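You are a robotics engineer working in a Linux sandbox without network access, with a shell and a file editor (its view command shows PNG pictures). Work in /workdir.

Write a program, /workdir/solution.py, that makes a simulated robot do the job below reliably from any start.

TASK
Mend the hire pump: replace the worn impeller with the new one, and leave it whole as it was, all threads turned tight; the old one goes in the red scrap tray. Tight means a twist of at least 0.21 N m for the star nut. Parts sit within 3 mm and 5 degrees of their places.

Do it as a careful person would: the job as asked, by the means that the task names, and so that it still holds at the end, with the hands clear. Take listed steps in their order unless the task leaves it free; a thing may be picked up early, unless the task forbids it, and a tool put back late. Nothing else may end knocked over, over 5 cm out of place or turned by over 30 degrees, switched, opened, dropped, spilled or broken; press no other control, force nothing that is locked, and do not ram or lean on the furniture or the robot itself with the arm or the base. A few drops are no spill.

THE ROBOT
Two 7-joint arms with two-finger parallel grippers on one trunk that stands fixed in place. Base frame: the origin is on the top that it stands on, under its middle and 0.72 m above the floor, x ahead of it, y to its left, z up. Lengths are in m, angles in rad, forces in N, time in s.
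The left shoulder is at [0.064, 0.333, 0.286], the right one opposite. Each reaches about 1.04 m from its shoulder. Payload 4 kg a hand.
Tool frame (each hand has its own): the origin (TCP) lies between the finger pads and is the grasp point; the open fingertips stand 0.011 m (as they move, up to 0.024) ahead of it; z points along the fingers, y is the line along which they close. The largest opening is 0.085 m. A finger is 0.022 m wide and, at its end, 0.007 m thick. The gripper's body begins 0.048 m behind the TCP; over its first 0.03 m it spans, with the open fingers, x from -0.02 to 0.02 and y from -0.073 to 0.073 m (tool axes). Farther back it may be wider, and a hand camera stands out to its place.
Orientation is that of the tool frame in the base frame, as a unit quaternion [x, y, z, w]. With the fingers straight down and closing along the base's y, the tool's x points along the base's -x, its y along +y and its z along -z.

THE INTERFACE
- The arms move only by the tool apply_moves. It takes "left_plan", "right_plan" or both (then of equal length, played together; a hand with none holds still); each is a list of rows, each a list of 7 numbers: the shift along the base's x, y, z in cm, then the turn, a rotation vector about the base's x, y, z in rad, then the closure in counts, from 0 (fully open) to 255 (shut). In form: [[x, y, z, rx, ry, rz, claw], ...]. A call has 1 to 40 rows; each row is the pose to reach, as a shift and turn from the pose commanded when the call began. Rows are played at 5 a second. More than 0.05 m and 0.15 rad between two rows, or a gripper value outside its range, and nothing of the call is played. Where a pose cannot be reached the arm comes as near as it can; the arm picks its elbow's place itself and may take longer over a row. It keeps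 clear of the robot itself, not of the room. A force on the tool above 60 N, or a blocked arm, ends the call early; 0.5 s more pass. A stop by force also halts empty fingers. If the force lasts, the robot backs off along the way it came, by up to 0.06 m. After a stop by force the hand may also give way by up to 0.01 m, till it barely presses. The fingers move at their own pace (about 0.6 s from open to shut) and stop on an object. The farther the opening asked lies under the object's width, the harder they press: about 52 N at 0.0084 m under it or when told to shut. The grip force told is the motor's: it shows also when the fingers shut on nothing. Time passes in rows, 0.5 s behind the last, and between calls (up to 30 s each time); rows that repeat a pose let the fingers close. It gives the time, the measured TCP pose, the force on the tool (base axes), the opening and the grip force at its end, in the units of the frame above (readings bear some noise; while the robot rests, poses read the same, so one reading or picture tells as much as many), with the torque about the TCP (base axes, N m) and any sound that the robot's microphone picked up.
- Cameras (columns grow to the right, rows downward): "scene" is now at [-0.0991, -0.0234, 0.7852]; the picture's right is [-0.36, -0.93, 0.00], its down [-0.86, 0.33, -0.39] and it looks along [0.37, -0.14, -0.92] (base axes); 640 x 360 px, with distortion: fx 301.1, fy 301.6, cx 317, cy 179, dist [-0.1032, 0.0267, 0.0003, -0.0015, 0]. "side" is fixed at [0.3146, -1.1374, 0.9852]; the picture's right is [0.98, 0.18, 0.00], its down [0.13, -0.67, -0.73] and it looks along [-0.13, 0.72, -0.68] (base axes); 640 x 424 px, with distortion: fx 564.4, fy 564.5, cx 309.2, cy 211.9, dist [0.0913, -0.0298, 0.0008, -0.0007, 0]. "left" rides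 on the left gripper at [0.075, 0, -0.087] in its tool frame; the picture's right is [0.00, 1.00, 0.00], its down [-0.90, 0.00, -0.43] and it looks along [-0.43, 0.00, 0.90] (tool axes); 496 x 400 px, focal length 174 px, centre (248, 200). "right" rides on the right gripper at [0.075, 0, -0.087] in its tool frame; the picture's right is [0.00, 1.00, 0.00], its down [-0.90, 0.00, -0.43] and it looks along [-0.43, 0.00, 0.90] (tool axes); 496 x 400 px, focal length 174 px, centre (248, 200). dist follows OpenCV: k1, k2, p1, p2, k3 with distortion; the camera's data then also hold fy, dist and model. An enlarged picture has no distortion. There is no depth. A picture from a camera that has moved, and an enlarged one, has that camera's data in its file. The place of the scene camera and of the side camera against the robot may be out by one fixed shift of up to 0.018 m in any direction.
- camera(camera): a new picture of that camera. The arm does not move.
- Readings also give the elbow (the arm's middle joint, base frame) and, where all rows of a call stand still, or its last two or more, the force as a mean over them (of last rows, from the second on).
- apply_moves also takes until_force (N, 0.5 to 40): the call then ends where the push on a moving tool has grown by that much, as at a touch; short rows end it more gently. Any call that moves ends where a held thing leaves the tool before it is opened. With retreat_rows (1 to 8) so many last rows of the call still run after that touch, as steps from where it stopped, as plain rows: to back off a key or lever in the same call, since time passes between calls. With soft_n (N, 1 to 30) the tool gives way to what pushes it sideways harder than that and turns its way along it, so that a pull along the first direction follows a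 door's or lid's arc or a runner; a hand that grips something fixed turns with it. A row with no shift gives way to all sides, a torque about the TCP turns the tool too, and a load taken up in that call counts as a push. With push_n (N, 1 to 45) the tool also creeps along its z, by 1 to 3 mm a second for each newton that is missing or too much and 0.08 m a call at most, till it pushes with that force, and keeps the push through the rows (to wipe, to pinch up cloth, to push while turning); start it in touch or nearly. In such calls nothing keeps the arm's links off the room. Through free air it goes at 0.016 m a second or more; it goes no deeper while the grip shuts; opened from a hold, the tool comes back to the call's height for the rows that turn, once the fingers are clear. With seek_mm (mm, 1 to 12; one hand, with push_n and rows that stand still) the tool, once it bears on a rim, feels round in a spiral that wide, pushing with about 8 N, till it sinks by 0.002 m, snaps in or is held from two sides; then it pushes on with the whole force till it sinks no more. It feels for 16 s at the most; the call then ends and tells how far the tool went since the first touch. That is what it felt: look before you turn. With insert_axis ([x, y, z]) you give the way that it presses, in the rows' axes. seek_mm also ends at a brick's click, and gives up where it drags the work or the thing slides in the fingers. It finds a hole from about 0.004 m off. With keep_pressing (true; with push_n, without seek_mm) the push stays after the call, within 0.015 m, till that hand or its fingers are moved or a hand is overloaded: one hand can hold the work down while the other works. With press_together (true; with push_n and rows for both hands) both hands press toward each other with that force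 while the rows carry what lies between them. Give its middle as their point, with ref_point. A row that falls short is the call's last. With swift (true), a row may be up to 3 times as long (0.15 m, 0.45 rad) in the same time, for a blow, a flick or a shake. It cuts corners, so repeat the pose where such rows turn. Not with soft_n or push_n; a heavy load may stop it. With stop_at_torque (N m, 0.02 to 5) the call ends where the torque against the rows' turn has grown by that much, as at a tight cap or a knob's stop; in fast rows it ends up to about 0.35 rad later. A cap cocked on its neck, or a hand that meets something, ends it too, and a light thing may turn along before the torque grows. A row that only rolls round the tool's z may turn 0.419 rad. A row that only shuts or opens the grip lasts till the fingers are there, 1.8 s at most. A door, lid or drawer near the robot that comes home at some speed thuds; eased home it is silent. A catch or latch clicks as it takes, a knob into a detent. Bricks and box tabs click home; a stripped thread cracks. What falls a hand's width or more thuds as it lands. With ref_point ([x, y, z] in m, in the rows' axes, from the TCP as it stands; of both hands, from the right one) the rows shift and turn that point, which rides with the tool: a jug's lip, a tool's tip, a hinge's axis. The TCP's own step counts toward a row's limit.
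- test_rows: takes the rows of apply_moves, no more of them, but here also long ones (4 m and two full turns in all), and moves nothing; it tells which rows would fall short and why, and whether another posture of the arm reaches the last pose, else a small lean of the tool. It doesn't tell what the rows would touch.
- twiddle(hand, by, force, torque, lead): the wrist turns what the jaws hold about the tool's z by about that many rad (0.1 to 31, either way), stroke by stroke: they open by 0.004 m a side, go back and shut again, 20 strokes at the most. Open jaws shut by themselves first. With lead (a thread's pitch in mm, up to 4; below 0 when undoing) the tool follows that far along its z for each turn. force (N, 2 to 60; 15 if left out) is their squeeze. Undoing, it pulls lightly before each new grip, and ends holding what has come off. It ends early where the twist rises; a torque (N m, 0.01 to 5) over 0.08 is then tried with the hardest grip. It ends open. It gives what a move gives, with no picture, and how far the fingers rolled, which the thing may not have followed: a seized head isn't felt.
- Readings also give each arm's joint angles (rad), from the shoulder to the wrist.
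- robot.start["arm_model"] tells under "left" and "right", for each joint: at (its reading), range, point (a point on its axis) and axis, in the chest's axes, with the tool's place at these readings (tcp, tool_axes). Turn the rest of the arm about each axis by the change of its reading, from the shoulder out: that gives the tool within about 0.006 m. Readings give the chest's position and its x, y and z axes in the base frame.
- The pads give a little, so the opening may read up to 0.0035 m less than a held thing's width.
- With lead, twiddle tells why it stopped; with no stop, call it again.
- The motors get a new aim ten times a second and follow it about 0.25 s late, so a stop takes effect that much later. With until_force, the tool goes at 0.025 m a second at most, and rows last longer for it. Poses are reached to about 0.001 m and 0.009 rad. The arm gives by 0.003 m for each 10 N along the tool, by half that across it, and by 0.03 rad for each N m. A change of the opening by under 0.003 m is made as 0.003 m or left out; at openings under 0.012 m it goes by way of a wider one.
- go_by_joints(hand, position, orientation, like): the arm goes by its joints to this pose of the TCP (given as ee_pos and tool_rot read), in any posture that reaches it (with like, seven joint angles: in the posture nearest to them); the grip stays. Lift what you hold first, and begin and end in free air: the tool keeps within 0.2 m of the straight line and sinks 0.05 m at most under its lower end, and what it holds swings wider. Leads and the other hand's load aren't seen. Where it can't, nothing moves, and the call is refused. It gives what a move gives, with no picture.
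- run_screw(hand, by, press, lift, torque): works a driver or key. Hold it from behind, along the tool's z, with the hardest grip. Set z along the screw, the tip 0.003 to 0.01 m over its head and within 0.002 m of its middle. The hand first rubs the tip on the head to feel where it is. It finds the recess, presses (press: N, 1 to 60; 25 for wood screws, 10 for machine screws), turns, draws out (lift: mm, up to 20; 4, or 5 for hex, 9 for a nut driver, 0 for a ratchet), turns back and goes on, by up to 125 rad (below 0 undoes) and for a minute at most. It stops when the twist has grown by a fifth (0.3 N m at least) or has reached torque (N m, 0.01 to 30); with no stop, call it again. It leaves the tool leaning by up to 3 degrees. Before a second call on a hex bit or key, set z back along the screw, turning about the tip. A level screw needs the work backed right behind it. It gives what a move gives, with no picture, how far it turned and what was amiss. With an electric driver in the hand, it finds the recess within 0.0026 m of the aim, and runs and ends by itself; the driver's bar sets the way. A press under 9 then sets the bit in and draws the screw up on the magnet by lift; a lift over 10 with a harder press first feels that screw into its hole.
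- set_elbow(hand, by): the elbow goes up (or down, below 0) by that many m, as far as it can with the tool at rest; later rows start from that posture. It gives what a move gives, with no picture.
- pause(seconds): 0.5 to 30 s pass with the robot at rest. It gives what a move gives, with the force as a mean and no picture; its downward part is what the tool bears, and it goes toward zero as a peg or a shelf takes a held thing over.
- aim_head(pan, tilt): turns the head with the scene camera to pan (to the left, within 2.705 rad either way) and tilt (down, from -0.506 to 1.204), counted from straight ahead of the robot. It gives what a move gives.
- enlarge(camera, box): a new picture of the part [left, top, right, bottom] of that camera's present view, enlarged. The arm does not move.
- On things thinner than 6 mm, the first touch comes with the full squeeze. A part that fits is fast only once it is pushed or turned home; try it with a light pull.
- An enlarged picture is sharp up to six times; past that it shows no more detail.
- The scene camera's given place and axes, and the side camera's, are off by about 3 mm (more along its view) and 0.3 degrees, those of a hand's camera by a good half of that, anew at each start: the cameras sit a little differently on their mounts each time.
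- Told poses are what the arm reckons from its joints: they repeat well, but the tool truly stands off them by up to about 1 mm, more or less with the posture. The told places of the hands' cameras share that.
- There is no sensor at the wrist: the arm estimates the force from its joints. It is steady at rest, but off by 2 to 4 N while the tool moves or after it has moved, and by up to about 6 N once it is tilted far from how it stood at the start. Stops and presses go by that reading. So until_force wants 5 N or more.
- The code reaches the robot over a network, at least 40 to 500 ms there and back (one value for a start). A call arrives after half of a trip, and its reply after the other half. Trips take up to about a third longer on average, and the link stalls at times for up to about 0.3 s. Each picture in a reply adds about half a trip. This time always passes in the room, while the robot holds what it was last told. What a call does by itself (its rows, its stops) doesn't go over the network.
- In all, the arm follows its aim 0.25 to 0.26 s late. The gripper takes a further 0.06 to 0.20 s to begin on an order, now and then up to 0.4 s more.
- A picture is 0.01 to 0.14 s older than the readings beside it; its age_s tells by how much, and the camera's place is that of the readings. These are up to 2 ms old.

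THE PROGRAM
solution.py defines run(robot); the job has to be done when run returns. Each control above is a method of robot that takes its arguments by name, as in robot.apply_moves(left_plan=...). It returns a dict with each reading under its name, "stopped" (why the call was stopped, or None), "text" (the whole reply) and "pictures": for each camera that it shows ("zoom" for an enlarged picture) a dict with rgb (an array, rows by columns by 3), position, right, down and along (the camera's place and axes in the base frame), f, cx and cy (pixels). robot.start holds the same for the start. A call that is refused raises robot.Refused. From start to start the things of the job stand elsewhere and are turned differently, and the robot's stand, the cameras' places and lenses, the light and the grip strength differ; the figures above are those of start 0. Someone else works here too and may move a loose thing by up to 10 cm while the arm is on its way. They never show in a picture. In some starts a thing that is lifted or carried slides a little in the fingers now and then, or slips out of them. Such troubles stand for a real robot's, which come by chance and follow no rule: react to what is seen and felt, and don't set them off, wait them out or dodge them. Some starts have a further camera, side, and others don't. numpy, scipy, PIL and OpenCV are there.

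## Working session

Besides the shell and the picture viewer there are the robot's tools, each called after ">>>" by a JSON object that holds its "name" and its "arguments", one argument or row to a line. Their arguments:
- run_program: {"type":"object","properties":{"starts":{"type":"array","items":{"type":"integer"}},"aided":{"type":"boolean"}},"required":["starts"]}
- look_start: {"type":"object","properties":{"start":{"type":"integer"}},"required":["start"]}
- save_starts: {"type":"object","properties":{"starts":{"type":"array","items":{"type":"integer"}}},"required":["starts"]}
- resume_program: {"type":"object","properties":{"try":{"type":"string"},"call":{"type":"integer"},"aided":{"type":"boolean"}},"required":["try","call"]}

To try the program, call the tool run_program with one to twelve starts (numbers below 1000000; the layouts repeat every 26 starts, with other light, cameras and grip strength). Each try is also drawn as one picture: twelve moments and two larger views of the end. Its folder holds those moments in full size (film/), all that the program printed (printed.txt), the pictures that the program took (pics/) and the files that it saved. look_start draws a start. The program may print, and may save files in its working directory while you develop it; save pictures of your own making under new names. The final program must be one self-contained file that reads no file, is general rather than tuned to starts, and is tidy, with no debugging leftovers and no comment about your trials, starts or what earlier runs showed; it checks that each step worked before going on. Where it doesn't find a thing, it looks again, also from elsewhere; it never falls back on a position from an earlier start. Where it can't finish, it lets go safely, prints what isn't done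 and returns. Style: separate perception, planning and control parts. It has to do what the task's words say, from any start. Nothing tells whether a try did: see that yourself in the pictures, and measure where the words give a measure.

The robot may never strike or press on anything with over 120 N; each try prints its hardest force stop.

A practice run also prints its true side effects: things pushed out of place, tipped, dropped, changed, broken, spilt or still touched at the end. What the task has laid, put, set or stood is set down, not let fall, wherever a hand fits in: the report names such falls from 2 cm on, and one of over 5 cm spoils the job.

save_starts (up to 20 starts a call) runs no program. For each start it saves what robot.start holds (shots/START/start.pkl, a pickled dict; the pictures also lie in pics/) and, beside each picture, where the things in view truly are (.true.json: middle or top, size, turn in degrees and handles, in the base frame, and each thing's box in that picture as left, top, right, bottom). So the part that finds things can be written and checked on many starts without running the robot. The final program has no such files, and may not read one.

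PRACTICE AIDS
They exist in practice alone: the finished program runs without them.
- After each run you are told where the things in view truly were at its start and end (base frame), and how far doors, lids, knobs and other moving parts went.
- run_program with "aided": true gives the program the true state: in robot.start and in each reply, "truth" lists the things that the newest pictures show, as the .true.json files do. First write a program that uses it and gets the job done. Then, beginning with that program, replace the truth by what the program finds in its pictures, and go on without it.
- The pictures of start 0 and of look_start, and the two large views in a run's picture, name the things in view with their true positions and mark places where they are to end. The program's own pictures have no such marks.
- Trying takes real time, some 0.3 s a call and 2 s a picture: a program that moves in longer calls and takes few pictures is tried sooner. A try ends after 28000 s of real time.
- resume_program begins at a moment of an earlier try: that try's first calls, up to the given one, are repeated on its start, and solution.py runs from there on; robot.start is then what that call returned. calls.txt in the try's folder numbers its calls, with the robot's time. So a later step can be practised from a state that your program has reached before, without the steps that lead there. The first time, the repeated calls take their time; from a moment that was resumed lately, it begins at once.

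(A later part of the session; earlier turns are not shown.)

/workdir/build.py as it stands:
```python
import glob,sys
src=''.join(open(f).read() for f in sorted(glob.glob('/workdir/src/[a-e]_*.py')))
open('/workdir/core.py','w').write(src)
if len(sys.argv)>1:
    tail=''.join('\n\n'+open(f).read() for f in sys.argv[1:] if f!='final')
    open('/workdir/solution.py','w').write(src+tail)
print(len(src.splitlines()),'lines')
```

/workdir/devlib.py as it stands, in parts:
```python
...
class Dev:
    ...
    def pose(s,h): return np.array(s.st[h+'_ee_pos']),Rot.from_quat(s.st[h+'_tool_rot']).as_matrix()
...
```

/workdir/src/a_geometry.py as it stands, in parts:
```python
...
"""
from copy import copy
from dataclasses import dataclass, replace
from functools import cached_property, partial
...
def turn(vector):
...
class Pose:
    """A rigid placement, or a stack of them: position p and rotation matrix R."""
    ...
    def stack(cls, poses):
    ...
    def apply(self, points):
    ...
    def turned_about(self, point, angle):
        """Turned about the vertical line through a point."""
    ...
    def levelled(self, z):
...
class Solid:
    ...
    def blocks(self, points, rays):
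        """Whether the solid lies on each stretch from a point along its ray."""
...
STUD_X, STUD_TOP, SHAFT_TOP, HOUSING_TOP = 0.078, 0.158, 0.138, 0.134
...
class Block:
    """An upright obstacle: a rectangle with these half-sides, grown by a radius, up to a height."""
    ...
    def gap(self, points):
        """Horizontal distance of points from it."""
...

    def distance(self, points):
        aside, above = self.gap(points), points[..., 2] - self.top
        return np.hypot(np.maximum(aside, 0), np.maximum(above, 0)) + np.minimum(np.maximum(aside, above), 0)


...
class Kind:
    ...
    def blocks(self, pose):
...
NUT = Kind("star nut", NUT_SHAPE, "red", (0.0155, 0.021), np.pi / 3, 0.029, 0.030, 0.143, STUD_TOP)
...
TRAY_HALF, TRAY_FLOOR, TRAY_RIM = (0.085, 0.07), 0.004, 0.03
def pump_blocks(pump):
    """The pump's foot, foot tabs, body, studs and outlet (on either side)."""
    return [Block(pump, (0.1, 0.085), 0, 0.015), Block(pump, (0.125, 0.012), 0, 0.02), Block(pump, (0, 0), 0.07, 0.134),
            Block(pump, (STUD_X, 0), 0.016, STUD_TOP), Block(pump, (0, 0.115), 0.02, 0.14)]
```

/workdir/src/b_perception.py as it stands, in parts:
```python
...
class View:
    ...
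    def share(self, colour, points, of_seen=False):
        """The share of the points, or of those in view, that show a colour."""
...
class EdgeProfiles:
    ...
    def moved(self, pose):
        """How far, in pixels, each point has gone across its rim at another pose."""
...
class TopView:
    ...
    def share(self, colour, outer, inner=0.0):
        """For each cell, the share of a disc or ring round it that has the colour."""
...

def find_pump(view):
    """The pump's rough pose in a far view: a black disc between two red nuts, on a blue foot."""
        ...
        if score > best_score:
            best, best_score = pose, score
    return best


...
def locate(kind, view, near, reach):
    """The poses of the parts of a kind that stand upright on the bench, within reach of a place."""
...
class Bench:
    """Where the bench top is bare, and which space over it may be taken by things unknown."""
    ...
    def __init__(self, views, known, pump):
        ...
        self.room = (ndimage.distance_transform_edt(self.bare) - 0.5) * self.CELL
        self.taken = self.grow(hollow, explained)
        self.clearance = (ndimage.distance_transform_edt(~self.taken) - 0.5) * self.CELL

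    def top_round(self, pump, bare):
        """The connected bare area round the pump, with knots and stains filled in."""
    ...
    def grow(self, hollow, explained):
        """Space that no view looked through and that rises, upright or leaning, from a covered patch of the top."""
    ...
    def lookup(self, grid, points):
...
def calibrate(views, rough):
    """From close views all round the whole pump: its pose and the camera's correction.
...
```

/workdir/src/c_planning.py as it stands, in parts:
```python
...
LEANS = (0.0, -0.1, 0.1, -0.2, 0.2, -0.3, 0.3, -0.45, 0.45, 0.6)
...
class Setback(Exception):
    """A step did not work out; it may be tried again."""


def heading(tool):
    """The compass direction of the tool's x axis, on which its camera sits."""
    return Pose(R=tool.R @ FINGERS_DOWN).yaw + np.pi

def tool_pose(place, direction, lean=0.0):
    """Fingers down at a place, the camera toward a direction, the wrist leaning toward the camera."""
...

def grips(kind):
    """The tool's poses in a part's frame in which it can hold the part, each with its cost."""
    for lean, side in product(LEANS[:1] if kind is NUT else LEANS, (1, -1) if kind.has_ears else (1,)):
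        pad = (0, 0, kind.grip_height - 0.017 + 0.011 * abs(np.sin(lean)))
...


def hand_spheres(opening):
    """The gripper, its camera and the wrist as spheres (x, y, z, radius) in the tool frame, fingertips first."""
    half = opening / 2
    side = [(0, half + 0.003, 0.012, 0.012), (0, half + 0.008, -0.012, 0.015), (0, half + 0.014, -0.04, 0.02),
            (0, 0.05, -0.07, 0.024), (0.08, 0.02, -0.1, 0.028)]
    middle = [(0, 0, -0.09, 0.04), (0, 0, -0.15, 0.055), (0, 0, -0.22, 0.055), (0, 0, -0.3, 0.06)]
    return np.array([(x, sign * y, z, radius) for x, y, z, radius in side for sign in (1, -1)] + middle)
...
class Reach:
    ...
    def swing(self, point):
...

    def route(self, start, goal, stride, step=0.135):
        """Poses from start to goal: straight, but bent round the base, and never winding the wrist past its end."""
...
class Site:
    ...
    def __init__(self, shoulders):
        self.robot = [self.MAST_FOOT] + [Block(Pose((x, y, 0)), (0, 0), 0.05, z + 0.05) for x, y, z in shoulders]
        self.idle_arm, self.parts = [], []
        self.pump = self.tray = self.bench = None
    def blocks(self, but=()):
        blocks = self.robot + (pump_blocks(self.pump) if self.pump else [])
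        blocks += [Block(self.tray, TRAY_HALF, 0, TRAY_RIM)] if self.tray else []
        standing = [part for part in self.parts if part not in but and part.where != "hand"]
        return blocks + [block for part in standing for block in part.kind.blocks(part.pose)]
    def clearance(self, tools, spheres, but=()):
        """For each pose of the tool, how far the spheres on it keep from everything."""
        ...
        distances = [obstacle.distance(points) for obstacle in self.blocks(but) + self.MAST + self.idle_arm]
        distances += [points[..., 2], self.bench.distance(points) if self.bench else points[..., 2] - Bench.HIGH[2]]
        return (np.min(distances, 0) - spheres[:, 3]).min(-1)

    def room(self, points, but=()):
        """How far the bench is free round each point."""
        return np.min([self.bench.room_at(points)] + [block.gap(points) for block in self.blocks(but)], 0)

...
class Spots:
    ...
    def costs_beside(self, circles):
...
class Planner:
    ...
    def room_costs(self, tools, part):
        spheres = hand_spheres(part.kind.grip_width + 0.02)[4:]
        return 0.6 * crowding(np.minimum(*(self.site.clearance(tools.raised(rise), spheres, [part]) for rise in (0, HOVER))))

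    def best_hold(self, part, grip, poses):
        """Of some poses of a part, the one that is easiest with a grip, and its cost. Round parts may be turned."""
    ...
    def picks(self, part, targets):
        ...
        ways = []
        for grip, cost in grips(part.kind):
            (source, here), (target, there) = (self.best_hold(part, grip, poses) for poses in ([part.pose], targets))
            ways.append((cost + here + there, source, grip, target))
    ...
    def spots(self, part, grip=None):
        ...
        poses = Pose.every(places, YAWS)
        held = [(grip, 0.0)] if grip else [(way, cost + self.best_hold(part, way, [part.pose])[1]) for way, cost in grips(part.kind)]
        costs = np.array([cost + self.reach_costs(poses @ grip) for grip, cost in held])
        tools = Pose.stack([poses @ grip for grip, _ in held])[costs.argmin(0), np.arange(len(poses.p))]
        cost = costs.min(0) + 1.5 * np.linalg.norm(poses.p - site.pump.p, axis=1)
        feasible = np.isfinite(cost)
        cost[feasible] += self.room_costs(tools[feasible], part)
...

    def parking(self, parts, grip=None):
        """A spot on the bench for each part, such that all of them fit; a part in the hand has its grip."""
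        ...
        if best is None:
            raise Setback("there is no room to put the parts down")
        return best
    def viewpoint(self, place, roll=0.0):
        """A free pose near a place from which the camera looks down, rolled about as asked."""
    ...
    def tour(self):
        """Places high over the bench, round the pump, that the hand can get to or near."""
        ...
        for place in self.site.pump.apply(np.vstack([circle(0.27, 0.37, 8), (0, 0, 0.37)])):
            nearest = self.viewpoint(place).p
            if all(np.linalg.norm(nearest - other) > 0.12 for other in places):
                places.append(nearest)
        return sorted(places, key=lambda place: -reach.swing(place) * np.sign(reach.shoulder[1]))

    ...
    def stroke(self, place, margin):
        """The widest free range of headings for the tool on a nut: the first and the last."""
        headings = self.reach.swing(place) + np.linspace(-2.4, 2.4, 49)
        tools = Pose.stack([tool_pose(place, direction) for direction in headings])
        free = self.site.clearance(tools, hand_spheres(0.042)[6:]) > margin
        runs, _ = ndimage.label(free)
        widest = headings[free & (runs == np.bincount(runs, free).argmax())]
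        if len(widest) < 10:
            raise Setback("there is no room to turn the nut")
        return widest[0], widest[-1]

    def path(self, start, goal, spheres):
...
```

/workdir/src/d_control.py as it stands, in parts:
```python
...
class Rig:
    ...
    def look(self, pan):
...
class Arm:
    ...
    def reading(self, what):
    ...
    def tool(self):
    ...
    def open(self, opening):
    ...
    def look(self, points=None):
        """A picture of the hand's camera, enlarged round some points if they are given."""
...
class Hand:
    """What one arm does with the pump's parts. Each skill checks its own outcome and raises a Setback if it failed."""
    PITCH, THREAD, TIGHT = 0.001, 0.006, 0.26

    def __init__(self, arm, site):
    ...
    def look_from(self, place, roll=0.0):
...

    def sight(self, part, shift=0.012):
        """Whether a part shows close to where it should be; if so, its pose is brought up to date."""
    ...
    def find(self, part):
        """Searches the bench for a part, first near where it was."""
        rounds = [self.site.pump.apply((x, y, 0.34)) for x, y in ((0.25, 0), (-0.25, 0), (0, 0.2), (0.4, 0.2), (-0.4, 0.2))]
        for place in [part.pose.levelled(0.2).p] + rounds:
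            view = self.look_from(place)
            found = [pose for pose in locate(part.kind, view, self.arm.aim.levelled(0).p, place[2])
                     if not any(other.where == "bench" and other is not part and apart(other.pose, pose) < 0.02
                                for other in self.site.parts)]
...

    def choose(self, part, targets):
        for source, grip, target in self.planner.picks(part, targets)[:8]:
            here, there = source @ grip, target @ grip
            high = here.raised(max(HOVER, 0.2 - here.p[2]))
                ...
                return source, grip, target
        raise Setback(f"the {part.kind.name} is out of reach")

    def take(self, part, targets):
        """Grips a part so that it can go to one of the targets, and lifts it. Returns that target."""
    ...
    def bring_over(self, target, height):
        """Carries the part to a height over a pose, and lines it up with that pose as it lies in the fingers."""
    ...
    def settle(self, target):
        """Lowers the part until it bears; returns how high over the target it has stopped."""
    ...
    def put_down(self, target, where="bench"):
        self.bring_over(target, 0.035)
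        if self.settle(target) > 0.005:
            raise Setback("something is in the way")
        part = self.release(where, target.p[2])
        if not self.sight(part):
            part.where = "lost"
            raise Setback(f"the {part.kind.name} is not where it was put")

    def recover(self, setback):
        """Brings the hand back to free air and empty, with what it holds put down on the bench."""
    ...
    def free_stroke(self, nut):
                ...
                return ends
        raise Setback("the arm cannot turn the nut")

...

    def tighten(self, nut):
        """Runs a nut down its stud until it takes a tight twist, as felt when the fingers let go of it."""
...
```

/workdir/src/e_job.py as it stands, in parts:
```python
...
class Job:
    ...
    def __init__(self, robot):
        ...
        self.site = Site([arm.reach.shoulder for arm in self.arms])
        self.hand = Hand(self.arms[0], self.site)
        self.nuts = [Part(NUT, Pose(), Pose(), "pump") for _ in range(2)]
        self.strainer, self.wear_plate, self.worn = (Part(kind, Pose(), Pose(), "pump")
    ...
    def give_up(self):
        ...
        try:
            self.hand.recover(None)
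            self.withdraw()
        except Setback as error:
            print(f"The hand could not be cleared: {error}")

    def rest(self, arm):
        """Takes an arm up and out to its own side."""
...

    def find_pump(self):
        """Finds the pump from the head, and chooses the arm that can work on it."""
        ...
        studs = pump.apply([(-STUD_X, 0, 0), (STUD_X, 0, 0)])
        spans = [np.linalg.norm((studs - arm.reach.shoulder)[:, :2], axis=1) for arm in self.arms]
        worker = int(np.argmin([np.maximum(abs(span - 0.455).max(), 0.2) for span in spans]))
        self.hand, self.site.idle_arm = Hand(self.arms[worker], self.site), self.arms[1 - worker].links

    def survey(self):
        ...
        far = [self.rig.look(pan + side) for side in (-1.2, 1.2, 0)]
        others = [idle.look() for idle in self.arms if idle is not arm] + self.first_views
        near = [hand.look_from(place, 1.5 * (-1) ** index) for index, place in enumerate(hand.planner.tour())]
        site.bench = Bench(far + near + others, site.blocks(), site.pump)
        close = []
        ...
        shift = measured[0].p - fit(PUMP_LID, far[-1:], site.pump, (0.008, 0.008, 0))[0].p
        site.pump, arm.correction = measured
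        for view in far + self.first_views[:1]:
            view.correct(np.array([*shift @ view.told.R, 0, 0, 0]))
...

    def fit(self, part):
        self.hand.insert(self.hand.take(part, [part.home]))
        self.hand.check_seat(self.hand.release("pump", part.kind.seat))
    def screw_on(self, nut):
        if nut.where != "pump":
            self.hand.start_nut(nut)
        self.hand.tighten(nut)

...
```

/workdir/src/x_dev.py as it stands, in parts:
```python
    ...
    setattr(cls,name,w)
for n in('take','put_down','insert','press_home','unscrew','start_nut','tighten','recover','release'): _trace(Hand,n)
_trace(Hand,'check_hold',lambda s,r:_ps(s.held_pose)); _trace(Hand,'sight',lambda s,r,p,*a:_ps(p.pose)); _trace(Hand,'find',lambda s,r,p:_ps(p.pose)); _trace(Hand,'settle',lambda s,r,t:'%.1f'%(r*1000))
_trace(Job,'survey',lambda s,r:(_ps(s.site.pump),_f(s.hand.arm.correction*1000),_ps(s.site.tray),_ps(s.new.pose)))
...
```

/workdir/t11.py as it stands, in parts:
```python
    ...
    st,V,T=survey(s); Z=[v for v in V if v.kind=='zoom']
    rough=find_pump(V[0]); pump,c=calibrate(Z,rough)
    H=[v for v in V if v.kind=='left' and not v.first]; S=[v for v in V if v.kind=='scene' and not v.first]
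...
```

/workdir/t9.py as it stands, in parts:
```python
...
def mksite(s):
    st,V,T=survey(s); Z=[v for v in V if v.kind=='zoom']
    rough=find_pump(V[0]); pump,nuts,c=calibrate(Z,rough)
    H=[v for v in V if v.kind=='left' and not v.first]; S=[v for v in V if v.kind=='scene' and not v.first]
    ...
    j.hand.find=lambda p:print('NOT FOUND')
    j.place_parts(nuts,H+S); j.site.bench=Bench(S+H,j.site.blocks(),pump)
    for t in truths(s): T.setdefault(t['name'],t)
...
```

View /workdir/pics/m.png

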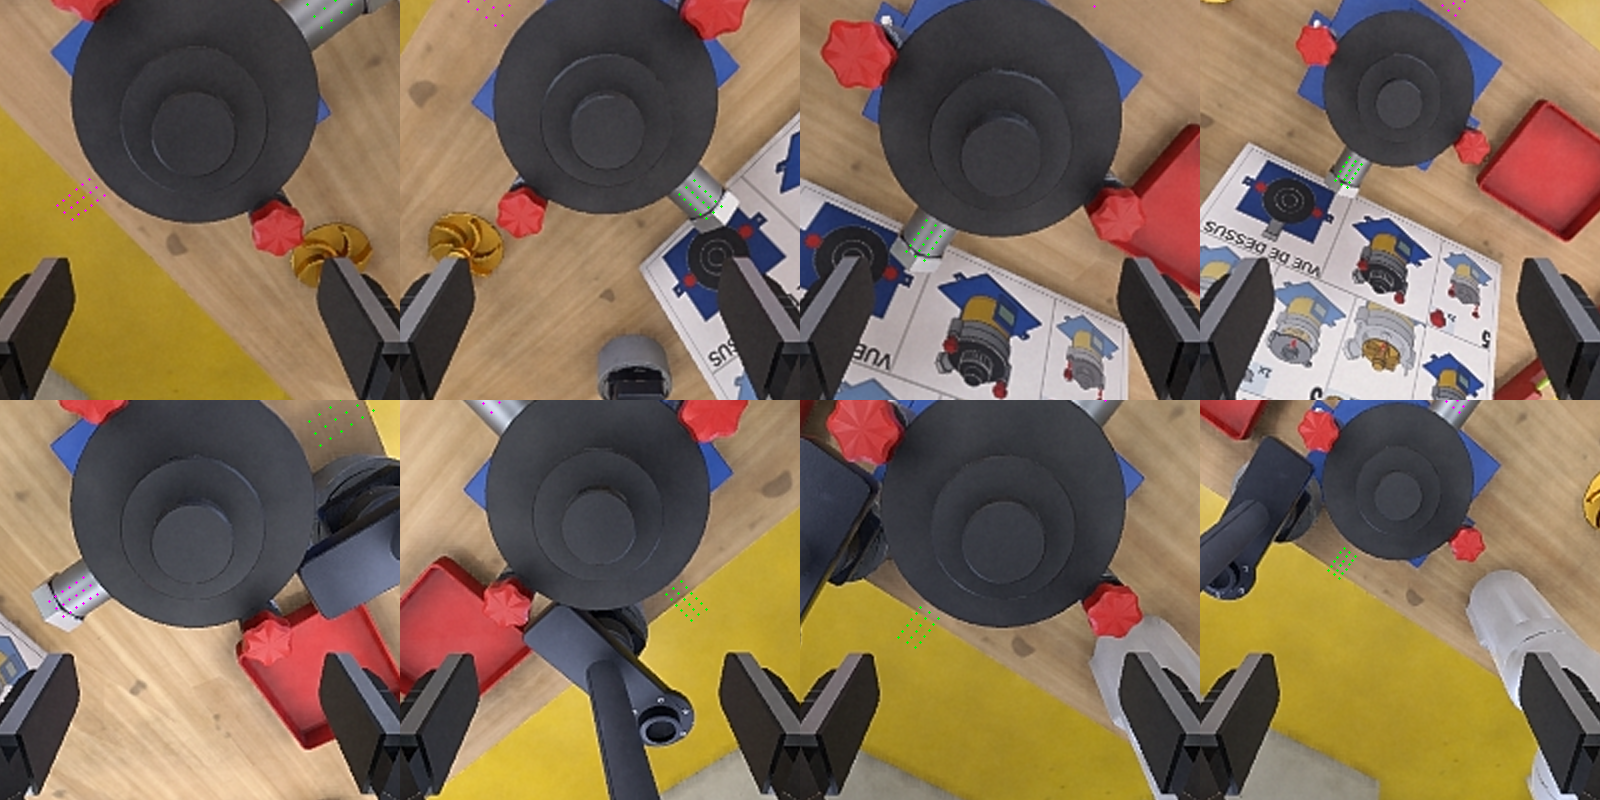

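```bash
cd /workdir && python3 - <<'EOF'
import re
def sub(f,a,b,n=1):
    s=open(f).read(); assert s.count(a)>=1,(f,a[:60]); assert n!=1 or s.count(a)==1,(f,a[:60],s.count(a)); open(f,'w').write(s.replace(a,b))
A,B,C,D,E=('src/a_geometry.py','src/b_perception.py','src/c_planning.py','src/d_control.py','src/e_job.py')
sub(A,'from copy import copy\n','from contextlib import suppress\nfrom copy import copy\n')
sub(A,'''    """The pump's foot, foot tabs, body, studs and outlet (on either side)."""
    return [Block(pump, (0.1, 0.085), 0, 0.015), Block(pump, (0.125, 0.012), 0, 0.02), Block(pump, (0, 0), 0.07, 0.134),
            Block(pump, (STUD_X, 0), 0.016, STUD_TOP), Block(pump, (0, 0.115), 0.02, 0.14)]
''','''    """The pump's foot, foot tabs, body, studs and outlet; the outlet lies along its y axis."""
    return [Block(pump, (0.1, 0.085), 0, 0.015), Block(pump, (0.125, 0.012), 0, 0.02), Block(pump, (0, 0), 0.07, 0.134),
            Block(pump, (STUD_X, 0), 0.016, STUD_TOP), Block(pump @ Pose((0, 0.09, 0)), (0.018, 0.028), 0, 0.136)]


def tray_blocks(tray):
    """The tray's floor and walls."""
    x, y = TRAY_HALF
    walls = [((side * x, 0, 0), (0, y)) for side in (-1, 1)] + [((0, side * y, 0), (x, 0)) for side in (-1, 1)]
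    return [Block(tray, TRAY_HALF, 0, TRAY_FLOOR)] + [Block(tray @ Pose(middle), half, 0.002, TRAY_RIM) for middle, half in walls]
''')
sub(B,'''def find_pump(view):''','''def facing_outlet(pump, views):
    """The pump's pose, turned if need be so that its y axis points along the grey outlet pipe."""
    pipe = [(x, y, 0.13) for x, y in product((-0.007, 0, 0.007), np.linspace(0.08, 0.11, 6))]
    return max(pump, pump.turned_about(pump.p, np.pi), key=lambda pose: sum(view.share("grey", pose.apply(pipe)) for view in views))


def find_pump(view):''')
sub(B,'''            best, best_score = pose, score
    return best
''','''            best, best_score = facing_outlet(pose, [view]), score
    return best
''')
sub(B,'''        self.taken = self.grow(hollow, explained)
        self.clearance = (ndimage.distance_transform_edt(~self.taken) - 0.5) * self.CELL
''','''        self.taken = self.grow(hollow, explained)
        self.clearance = (ndimage.distance_transform_edt(~self.taken) - 0.5) * self.CELL
        self.heights = ndimage.maximum_filter((self.taken * axes[2]).max(-1), 7)
''')
sub(B,'''    def distance(self, points):
        """How far each point is from space''','''    def hurdle(self, start, points):
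        """The greatest height of the unknown things between a place and each of the points."""
        return self.lookup(self.heights, np.linspace(start, points, 20)).max(0)

    def distance(self, points):
        """How far each point is from space''')
sub(C,'''    """A step did not work out; it may be tried again."""
''','''    """A step did not work out; it may be tried again."""


class NoWay(Setback):
    """No plan was found, and nothing has moved."""
''')
sub(C,'''def grips(kind):
    """The tool's poses in a part's frame in which it can hold the part, each with its cost."""
    for lean, side in product(LEANS[:1] if kind is NUT else LEANS, (1, -1) if kind.has_ears else (1,)):''','''def grips(kind, for_pump=True):
    """The tool's poses in a part's frame in which it can hold the part, each with its cost; nuts go on upright."""
    for lean, side in product(LEANS[:1] if kind is NUT and for_pump else LEANS, (1, -1) if kind.has_ears else (1,)):''')
sub(C,'''    side = [(0, half + 0.003, 0.012, 0.012), (0, half + 0.008, -0.012, 0.015), (0, half + 0.014, -0.04, 0.02),
            (0, 0.05, -0.07, 0.024), (0.08, 0.02, -0.1, 0.028)]
    middle = [(0, 0, -0.09, 0.04), (0, 0, -0.15, 0.055), (0, 0, -0.22, 0.055), (0, 0, -0.3, 0.06)]''','''    side = [(0, half + 0.002, 0.012, 0.01), (0, half + 0.007, -0.012, 0.013), (0, half + 0.014, -0.04, 0.018),
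            (0, 0.05, -0.07, 0.022), (0.08, 0.02, -0.1, 0.028)]
    middle = [(0, 0, -0.1, 0.04), (0, 0, -0.15, 0.046), (0, 0, -0.22, 0.052), (0, 0, -0.3, 0.06)]''')
sub(C,'''        self.idle_arm, self.parts = [], []''','''        self.idle_arm, self.parts, self.shunned = [], [], []''')
sub(C,'''        blocks = self.robot + (pump_blocks(self.pump) if self.pump else [])
        blocks += [Block(self.tray, TRAY_HALF, 0, TRAY_RIM)] if self.tray else []
''','''        blocks = self.robot + (pump_blocks(self.pump) if self.pump else []) + (tray_blocks(self.tray) if self.tray else [])
''')
sub(C,'''        distances += [points[..., 2], self.bench.distance(points) if self.bench else points[..., 2] - Bench.HIGH[2]]
''','''        distances.append(self.bench.distance(points) if self.bench else points[..., 2] - Bench.HIGH[2])
''')
sub(C,'''[block.gap(points) for block in self.blocks(but)], 0)''','''[block.gap(points) for block in self.blocks(but) + self.shunned], 0)''')
sub(C,'''        spheres = hand_spheres(part.kind.grip_width + 0.02)[4:]
''','''        in_pump = np.any(tools.p[:, 2] > part.kind.seat)
        spheres = hand_spheres(part.kind.grip_width + 0.02)[4 if in_pump else 0:]
''')
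sub(C,'''        for grip, cost in grips(part.kind):
            (source, here)''','''        for grip, cost in grips(part.kind, part.home in targets):
            (source, here)''')
sub(C,'''cost + self.best_hold(part, way, [part.pose])[1]) for way''','''cost + self.best_hold(part, way, [part.home])[1]) for way''')
sub(C,'''        cost = costs.min(0) + 1.5 * np.linalg.norm(poses.p - site.pump.p, axis=1)
''','''        cost = costs.min(0) + 1.5 * np.linalg.norm(poses.p - site.pump.p, axis=1) + 10 * site.bench.hurdle(site.pump.p, poses.p)
''')
sub(C,'''    def parking(self, parts, grip=None):''','''    def handy_spots(self, part):
        """A choice of good spots from which this arm could take a part to the pump."""
        spots = self.spots(part)
        order = np.argsort(spots.costs_beside([]))
        return [spots.poses[index] for index in order[:len(order) // 2 + 1:len(order) // 100 + 1]]

    def parking(self, parts, grip=None):''')
sub(C,'raise Setback(','raise NoWay(',0)
sub(C,'''            nearest = self.viewpoint(place).p
            if all(np.linalg.norm(nearest - other) > 0.12 for other in places):
                places.append(nearest)
''','''            with suppress(NoWay):
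                nearest = self.viewpoint(place).p
                if all(np.linalg.norm(nearest - other) > 0.12 for other in places):
                    places.append(nearest)
''')
sub(C,'''        """The widest free range of headings for the tool on a nut: the first and the last."""
        headings = self.reach.swing(place) + np.linspace(-2.4, 2.4, 49)
        tools = Pose.stack([tool_pose(place, direction) for direction in headings])
        free = self.site.clearance(tools, hand_spheres(0.042)[6:]) > margin
        runs, _ = ndimage.label(free)
        widest = headings[free & (runs == np.bincount(runs, free).argmax())]
        if len(widest) < 10:
            raise NoWay("there is no room to turn the nut")
        return widest[0], widest[-1]
''','''        """A wide, free and easy range of headings for the tool on a nut: the first and the last."""
        rolls = np.linspace(-2.4, 2.4, 49)
        tools = Pose.stack([tool_pose(place, self.reach.swing(place) + roll) for roll in rolls])
        free = self.site.clearance(tools, hand_spheres(0.042)[6:]) > margin
        runs, _ = ndimage.label(free)
        easiest = sorted(rolls[free & (runs == np.bincount(runs, free).argmax())], key=abs)[:37]
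        if len(easiest) < 10:
            raise NoWay("there is no room to turn the nut")
        return self.reach.swing(place) + np.array([min(easiest), max(easiest)])
''')
# control
sub(D,'''    PITCH, THREAD, TIGHT = 0.001, 0.006, 0.26
''','''    PITCH, THREAD = 0.001, 0.006
''')
sub(D,'''    def sight(self, part, shift=0.012):''','''    def views_from(self, places):
        """A view from each of those places that the hand can get to, with the camera to either side in turn."""
        for index, place in enumerate(places):
            with suppress(NoWay):
                yield self.look_from(place, (-1) ** index)

    def sight(self, part, shift=0.012):''')
sub(D,'''        for place in [part.pose.levelled(0.2).p] + rounds:
            view = self.look_from(place)
            found = [pose for pose in locate(part.kind, view, self.arm.aim.levelled(0).p, place[2])
''','''        for view in self.views_from([part.pose.levelled(0.2).p] * 2 + rounds):
            found = [pose for pose in locate(part.kind, view, view.tool.levelled(0).p, view.tool.p[2])
''')
sub(D,'''    def choose(self, part, targets):
''','''    def choose(self, part, targets):
        """The best pick that the arm bears out: the part's pose, the grip and the target."""
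''')
sub(D,'''raise Setback(f"the {part.kind.name} is out of reach")''','''raise NoWay(f"the {part.kind.name} is out of reach")''')
sub(D,'''raise Setback("the arm cannot turn the nut")''','''raise NoWay("the arm cannot turn the nut")''')
sub(D,'''        self.bring_over(target, 0.035)
        if self.settle(target) > 0.005:
            raise Setback("something is in the way")
        part = self.release(where, target.p[2])
''','''        try:
            self.bring_over(target, 0.035)
            if self.settle(target) > 0.005:
                raise Setback("something is in the way")
        except Setback as setback:
            self.site.shunned += [] if isinstance(setback, Slip) else [Block(target, (0, 0), 0.02, 0)]
            raise
        part = self.release(where, target.p[2])
''')
s=open(D).read(); i=s.index('    def tighten(self, nut):')
open(D,'w').write(s[:i]+'''    def nip(self, nut, first, last):
        """Turns the gripped nut on in small steps; returns whether it has become tight.

        The wrist reads a twist only roughly, so the nut counts as tight when that reading is far above the
        0.21 N m asked, or when its lobes have twice forced the fingers apart, which takes twice as much.
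        """
        idle, narrowest, lobes = self.arm.reading("moment")[2], self.arm.opening, 0
        for direction in np.arange(first, last, -0.09)[1:]:
            self.wind(nut, direction)
            narrowest = min(narrowest, self.arm.opening)
            if self.arm.opening - narrowest > 0.0006:
                narrowest, lobes = self.arm.opening, lobes + 1
            if lobes == 2 or self.arm.reading("moment")[2] - idle > 0.9:
                return True
        return False

    def tighten(self, nut):
        """Runs a nut down its stud, briskly until it nears its seat, and nips it tight."""
        last, first = self.free_stroke(nut)
        seated = False
        for _ in range(int(9 * 2 * np.pi / (first - last))):
            self.regrip(nut, first)
            if not seated and nut.pose.p[2] > NUT.seat + self.PITCH * (first - last) / (2 * np.pi):
                seated = self.wind(nut, last, stop_at_torque=0.4) < first - last - 0.1 and nut.pose.p[2] < NUT.seat + self.PITCH
            elif self.nip(nut, first, last):
                self.release("pump", NUT.seat)
                return
        self.unscrew(nut)
        raise Setback("the nut does not run down and get tight")
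''')
# job
sub(E,'''        self.hand = Hand(self.arms[0], self.site)
''','''        self.worker, self.helper = (Hand(arm, self.site) for arm in self.arms)
        self.hand = self.worker
''')
sub(E,'''        try:
            self.hand.recover(None)
            self.withdraw()
        except Setback as error:
            print(f"The hand could not be cleared: {error}")
''','''        self.attempt("let go", lambda: self.hand.recover(None))
        self.attempt("take the hand away", self.withdraw)
''')
sub(E,'''    def find_pump(self):''','''    def use(self, hand):
        """Changes hands; the one that was at work goes to rest."""
        if hand is not self.hand:
            self.rest(self.hand.arm)
            self.hand, self.site.idle_arm = hand, self.hand.arm.links

    def find_pump(self):''')
sub(E,'''        spans = [np.linalg.norm((studs - arm.reach.shoulder)[:, :2], axis=1) for arm in self.arms]
        worker = int(np.argmin([np.maximum(abs(span - 0.455).max(), 0.2) for span in spans]))
        self.hand, self.site.idle_arm = Hand(self.arms[worker], self.site), self.arms[1 - worker].links
''','''        self.worker, self.helper = sorted((self.worker, self.helper), key=lambda hand: hand.arm.reach.strain(studs))
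        self.hand, self.site.idle_arm = self.worker, self.helper.arm.links
''')
sub(C,'''    def route(self, start, goal''','''    def strain(self, points):
        """How far the worst of some points lies outside the ring in which the arm works easily."""
        return max(abs(np.linalg.norm((points - self.shoulder)[:, :2], axis=1) - 0.455).max() - 0.2, 0)

    def route(self, start, goal''')
sub(E,'''        others = [idle.look() for idle in self.arms if idle is not arm] + self.first_views
        near = [hand.look_from(place, 1.5 * (-1) ** index) for index, place in enumerate(hand.planner.tour())]
''','''        others = [self.helper.arm.look()] + self.first_views
        near = list(hand.views_from(hand.planner.tour()))
''')
sub(E,'''        site.pump, arm.correction = measured
''','''        site.pump, arm.correction = facing_outlet(measured[0], near), measured[1]
''')
sub(E,'''    def fit(self, part):
        self.hand.insert(''','''    def fetch(self, part):
        """Sees to it that the working hand can take a part to the pump; if it cannot, either hand moves the part."""
        self.use(self.worker)
        if part.where == "lost":
            self.hand.find(part)
        with suppress(NoWay):
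            return self.hand.choose(part, [part.home])
        spots = self.hand.planner.handy_spots(part)
        for hand in (self.worker, self.helper) if spots else ():
            self.use(hand)
            with suppress(NoWay):
                hand.choose(part, spots)
                break
        else:
            raise NoWay(f"neither hand can move the {part.kind.name}")
        hand.put_down(hand.take(part, spots))
        self.use(self.worker)

    def fit(self, part):
        self.fetch(part)
        self.hand.insert(''')
sub(E,'''        if nut.where != "pump":
''','''        if nut.where != "pump":
            self.fetch(nut)
''')
X='src/x_dev.py'
sub(X,"'recover','release'): _trace(Hand,n)","'recover','release'): _trace(Hand,n)\n_trace(Job,'fetch'); _trace(Hand,'nip',lambda s,r,*a:r)")
EOF
python3 build.py && python3 - <<'EOF'
s=open('/workdir/t9.py').read()
s=s.replace("pump,nuts,c=calibrate(Z,rough)","pump,c=calibrate(Z,rough)").replace("j.place_parts(nuts,H+S)","j.place_parts(H+S)")
open('/workdir/t9.py','w').write(s)
EOF
time python3 t9.py
```

```text
1604 lines
0 imp err [-1.9  0.3] t 0.7 0.3 [(7, 0), (4, 17), (4, 17), (10, 11)] stroke [np.float64(2.8), np.float64(3.6)]
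1 imp err [0.7 0.4] t 0.7 0.2 [(19, 0), (7, 17), (6, 17), (10, 11)] stroke [np.float64(2.8), np.float64(3.6)]
2 imp err [0.1 0.4] t 0.7 0.2 [(4, 11), (19, 0), (5, 17), (10, 11)] stroke [np.float64(2.8), np.float64(3.6)]
3 imp err [-0.5 -0.6] t 0.5 0.2 [(13, 0), (3, 26), (10, 6), (7, 17)] stroke [np.float64(3.6), np.float64(3.6)]
4 imp err [-0.6  0.8] t 0.6 0.2 [(4, 11), (4, 11), (5, 17), (10, 6)] stroke [np.float64(2.8), np.float64(3.6)]
5 imp err [-1.2 -0.2] t 0.6 0.2 [(4, 11), (17, 0), (6, 17), (10, 6)] stroke [np.float64(2.8), np.float64(3.6)]
6 imp err [-0.5 -2.5] t 0.7 0.3 [(12, 0), (4, 11), (10, 11), (4, 26)] stroke [np.float64(3.6), np.float64(3.3)]
7 imp err [-1.4 -0.1] t 0.7 0.3 [(4, 11), (2, 26), (9, 11), (10, 6)] stroke [np.float64(3.6), np.float64(3.6)]
8 imp err [ 0.1 -1.2] t 0.7 0.3 [(4, 11), (3, 17), (9, 11), (10, 6)] stroke [np.float64(3.6), np.float64(3.6)]
9 imp err [ 0.5 -0.3] t 1.5 0.2 [(3, 0), (2, 0), (7, 17), (3, 6)] stroke [np.float64(3.5), np.float64(0.9)]
10 imp err [ 2.9 -1.5] t 1.2 0.2 [(2, 17), (2, 17), (4, 17), (10, 6)] stroke [np.float64(1.8), np.float64(2.0)]
12 imp err [0.2 3.6] t 0.9 0.2 [(4, 11), (5, 6), (10, 6), (1, 34)] stroke [np.float64(3.6), np.float64(3.6)]
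real	1m1.830s
user	1m11.862s
sys	0m1.188s
```

View /workdir/pics/m.png

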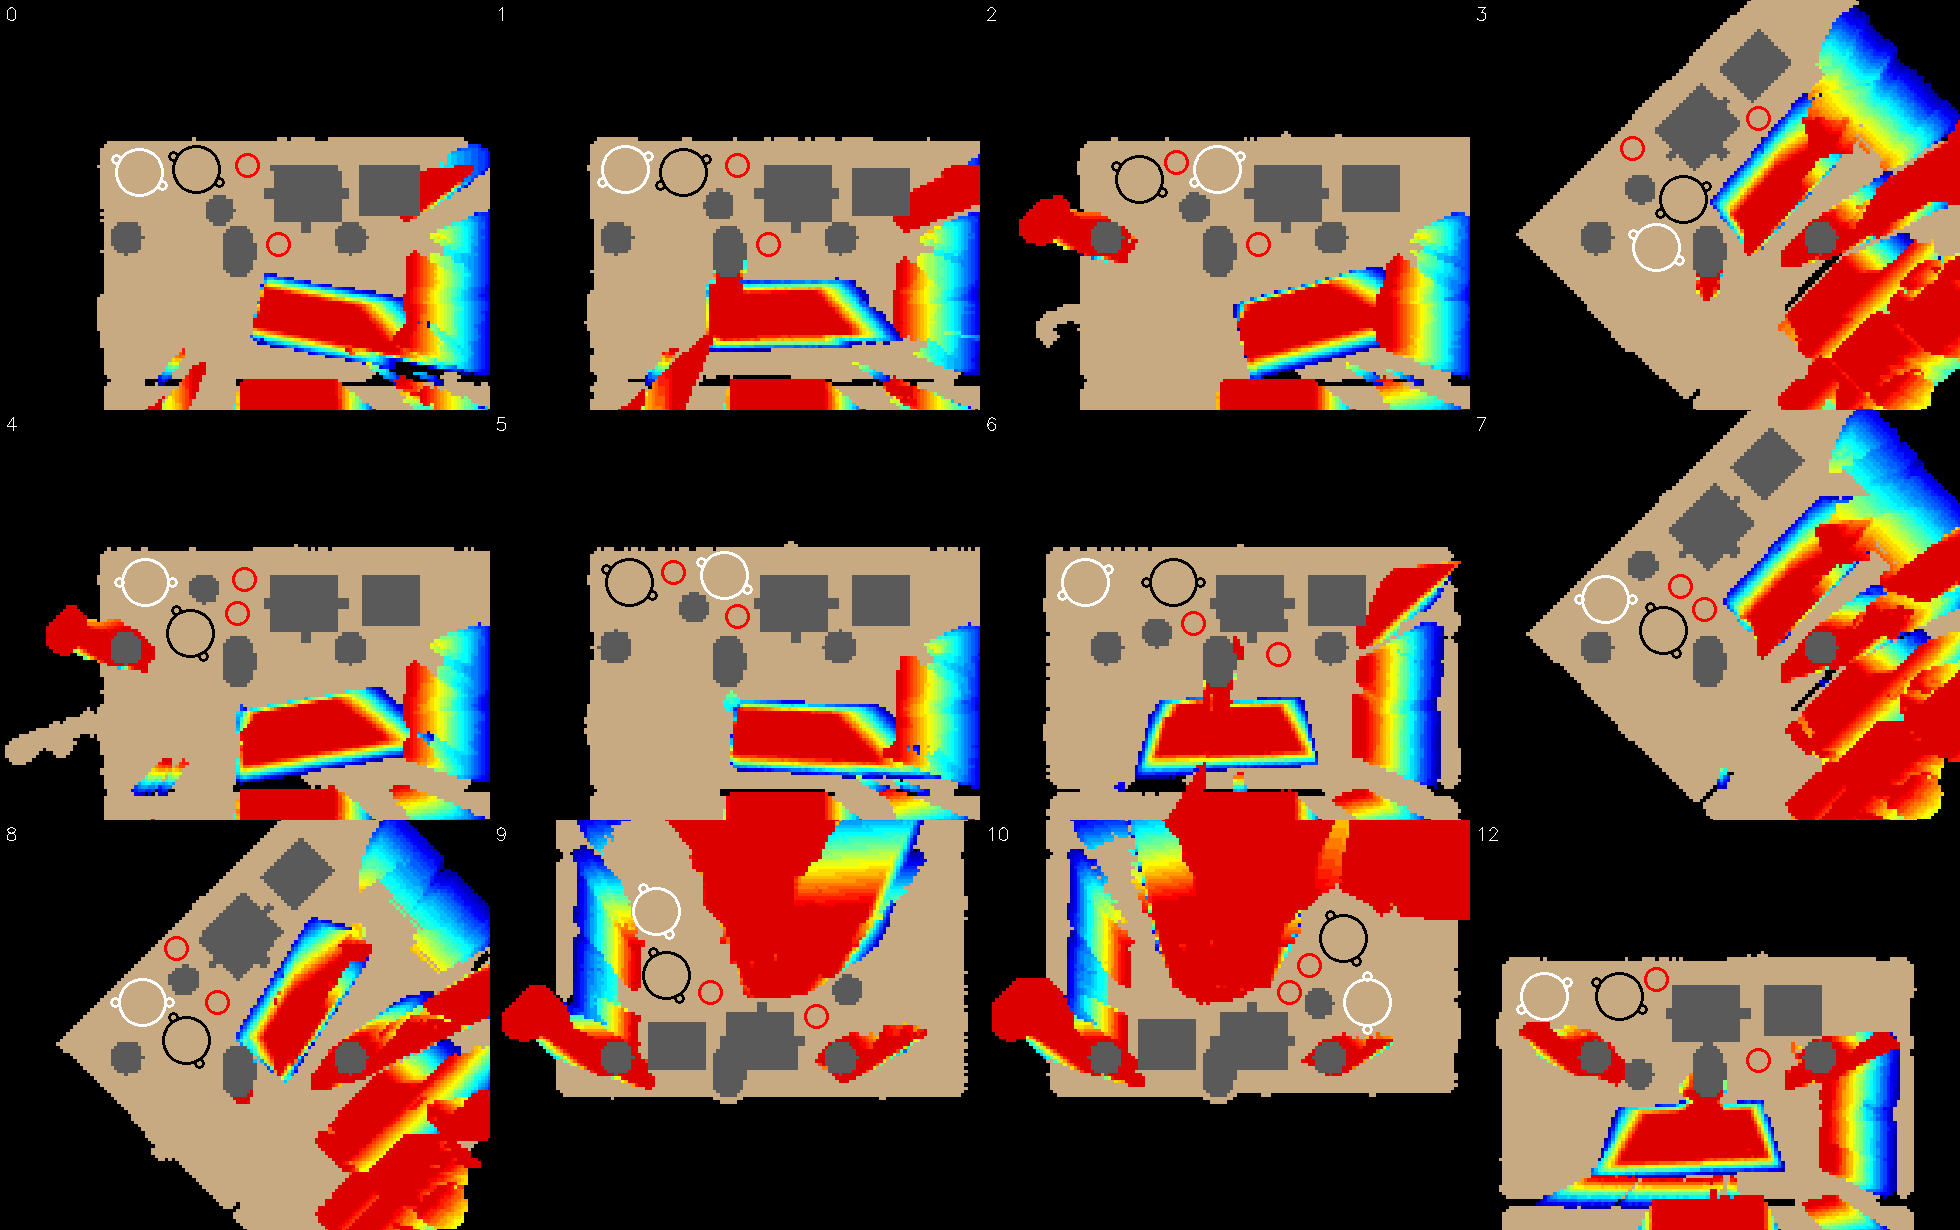

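```bash
cd /workdir && python3 build.py src/x_dev.py && python3 -m pyflakes core.py 2>&1 | head
```

```text
1604 lines
python3.13: No module named pyflakes
```

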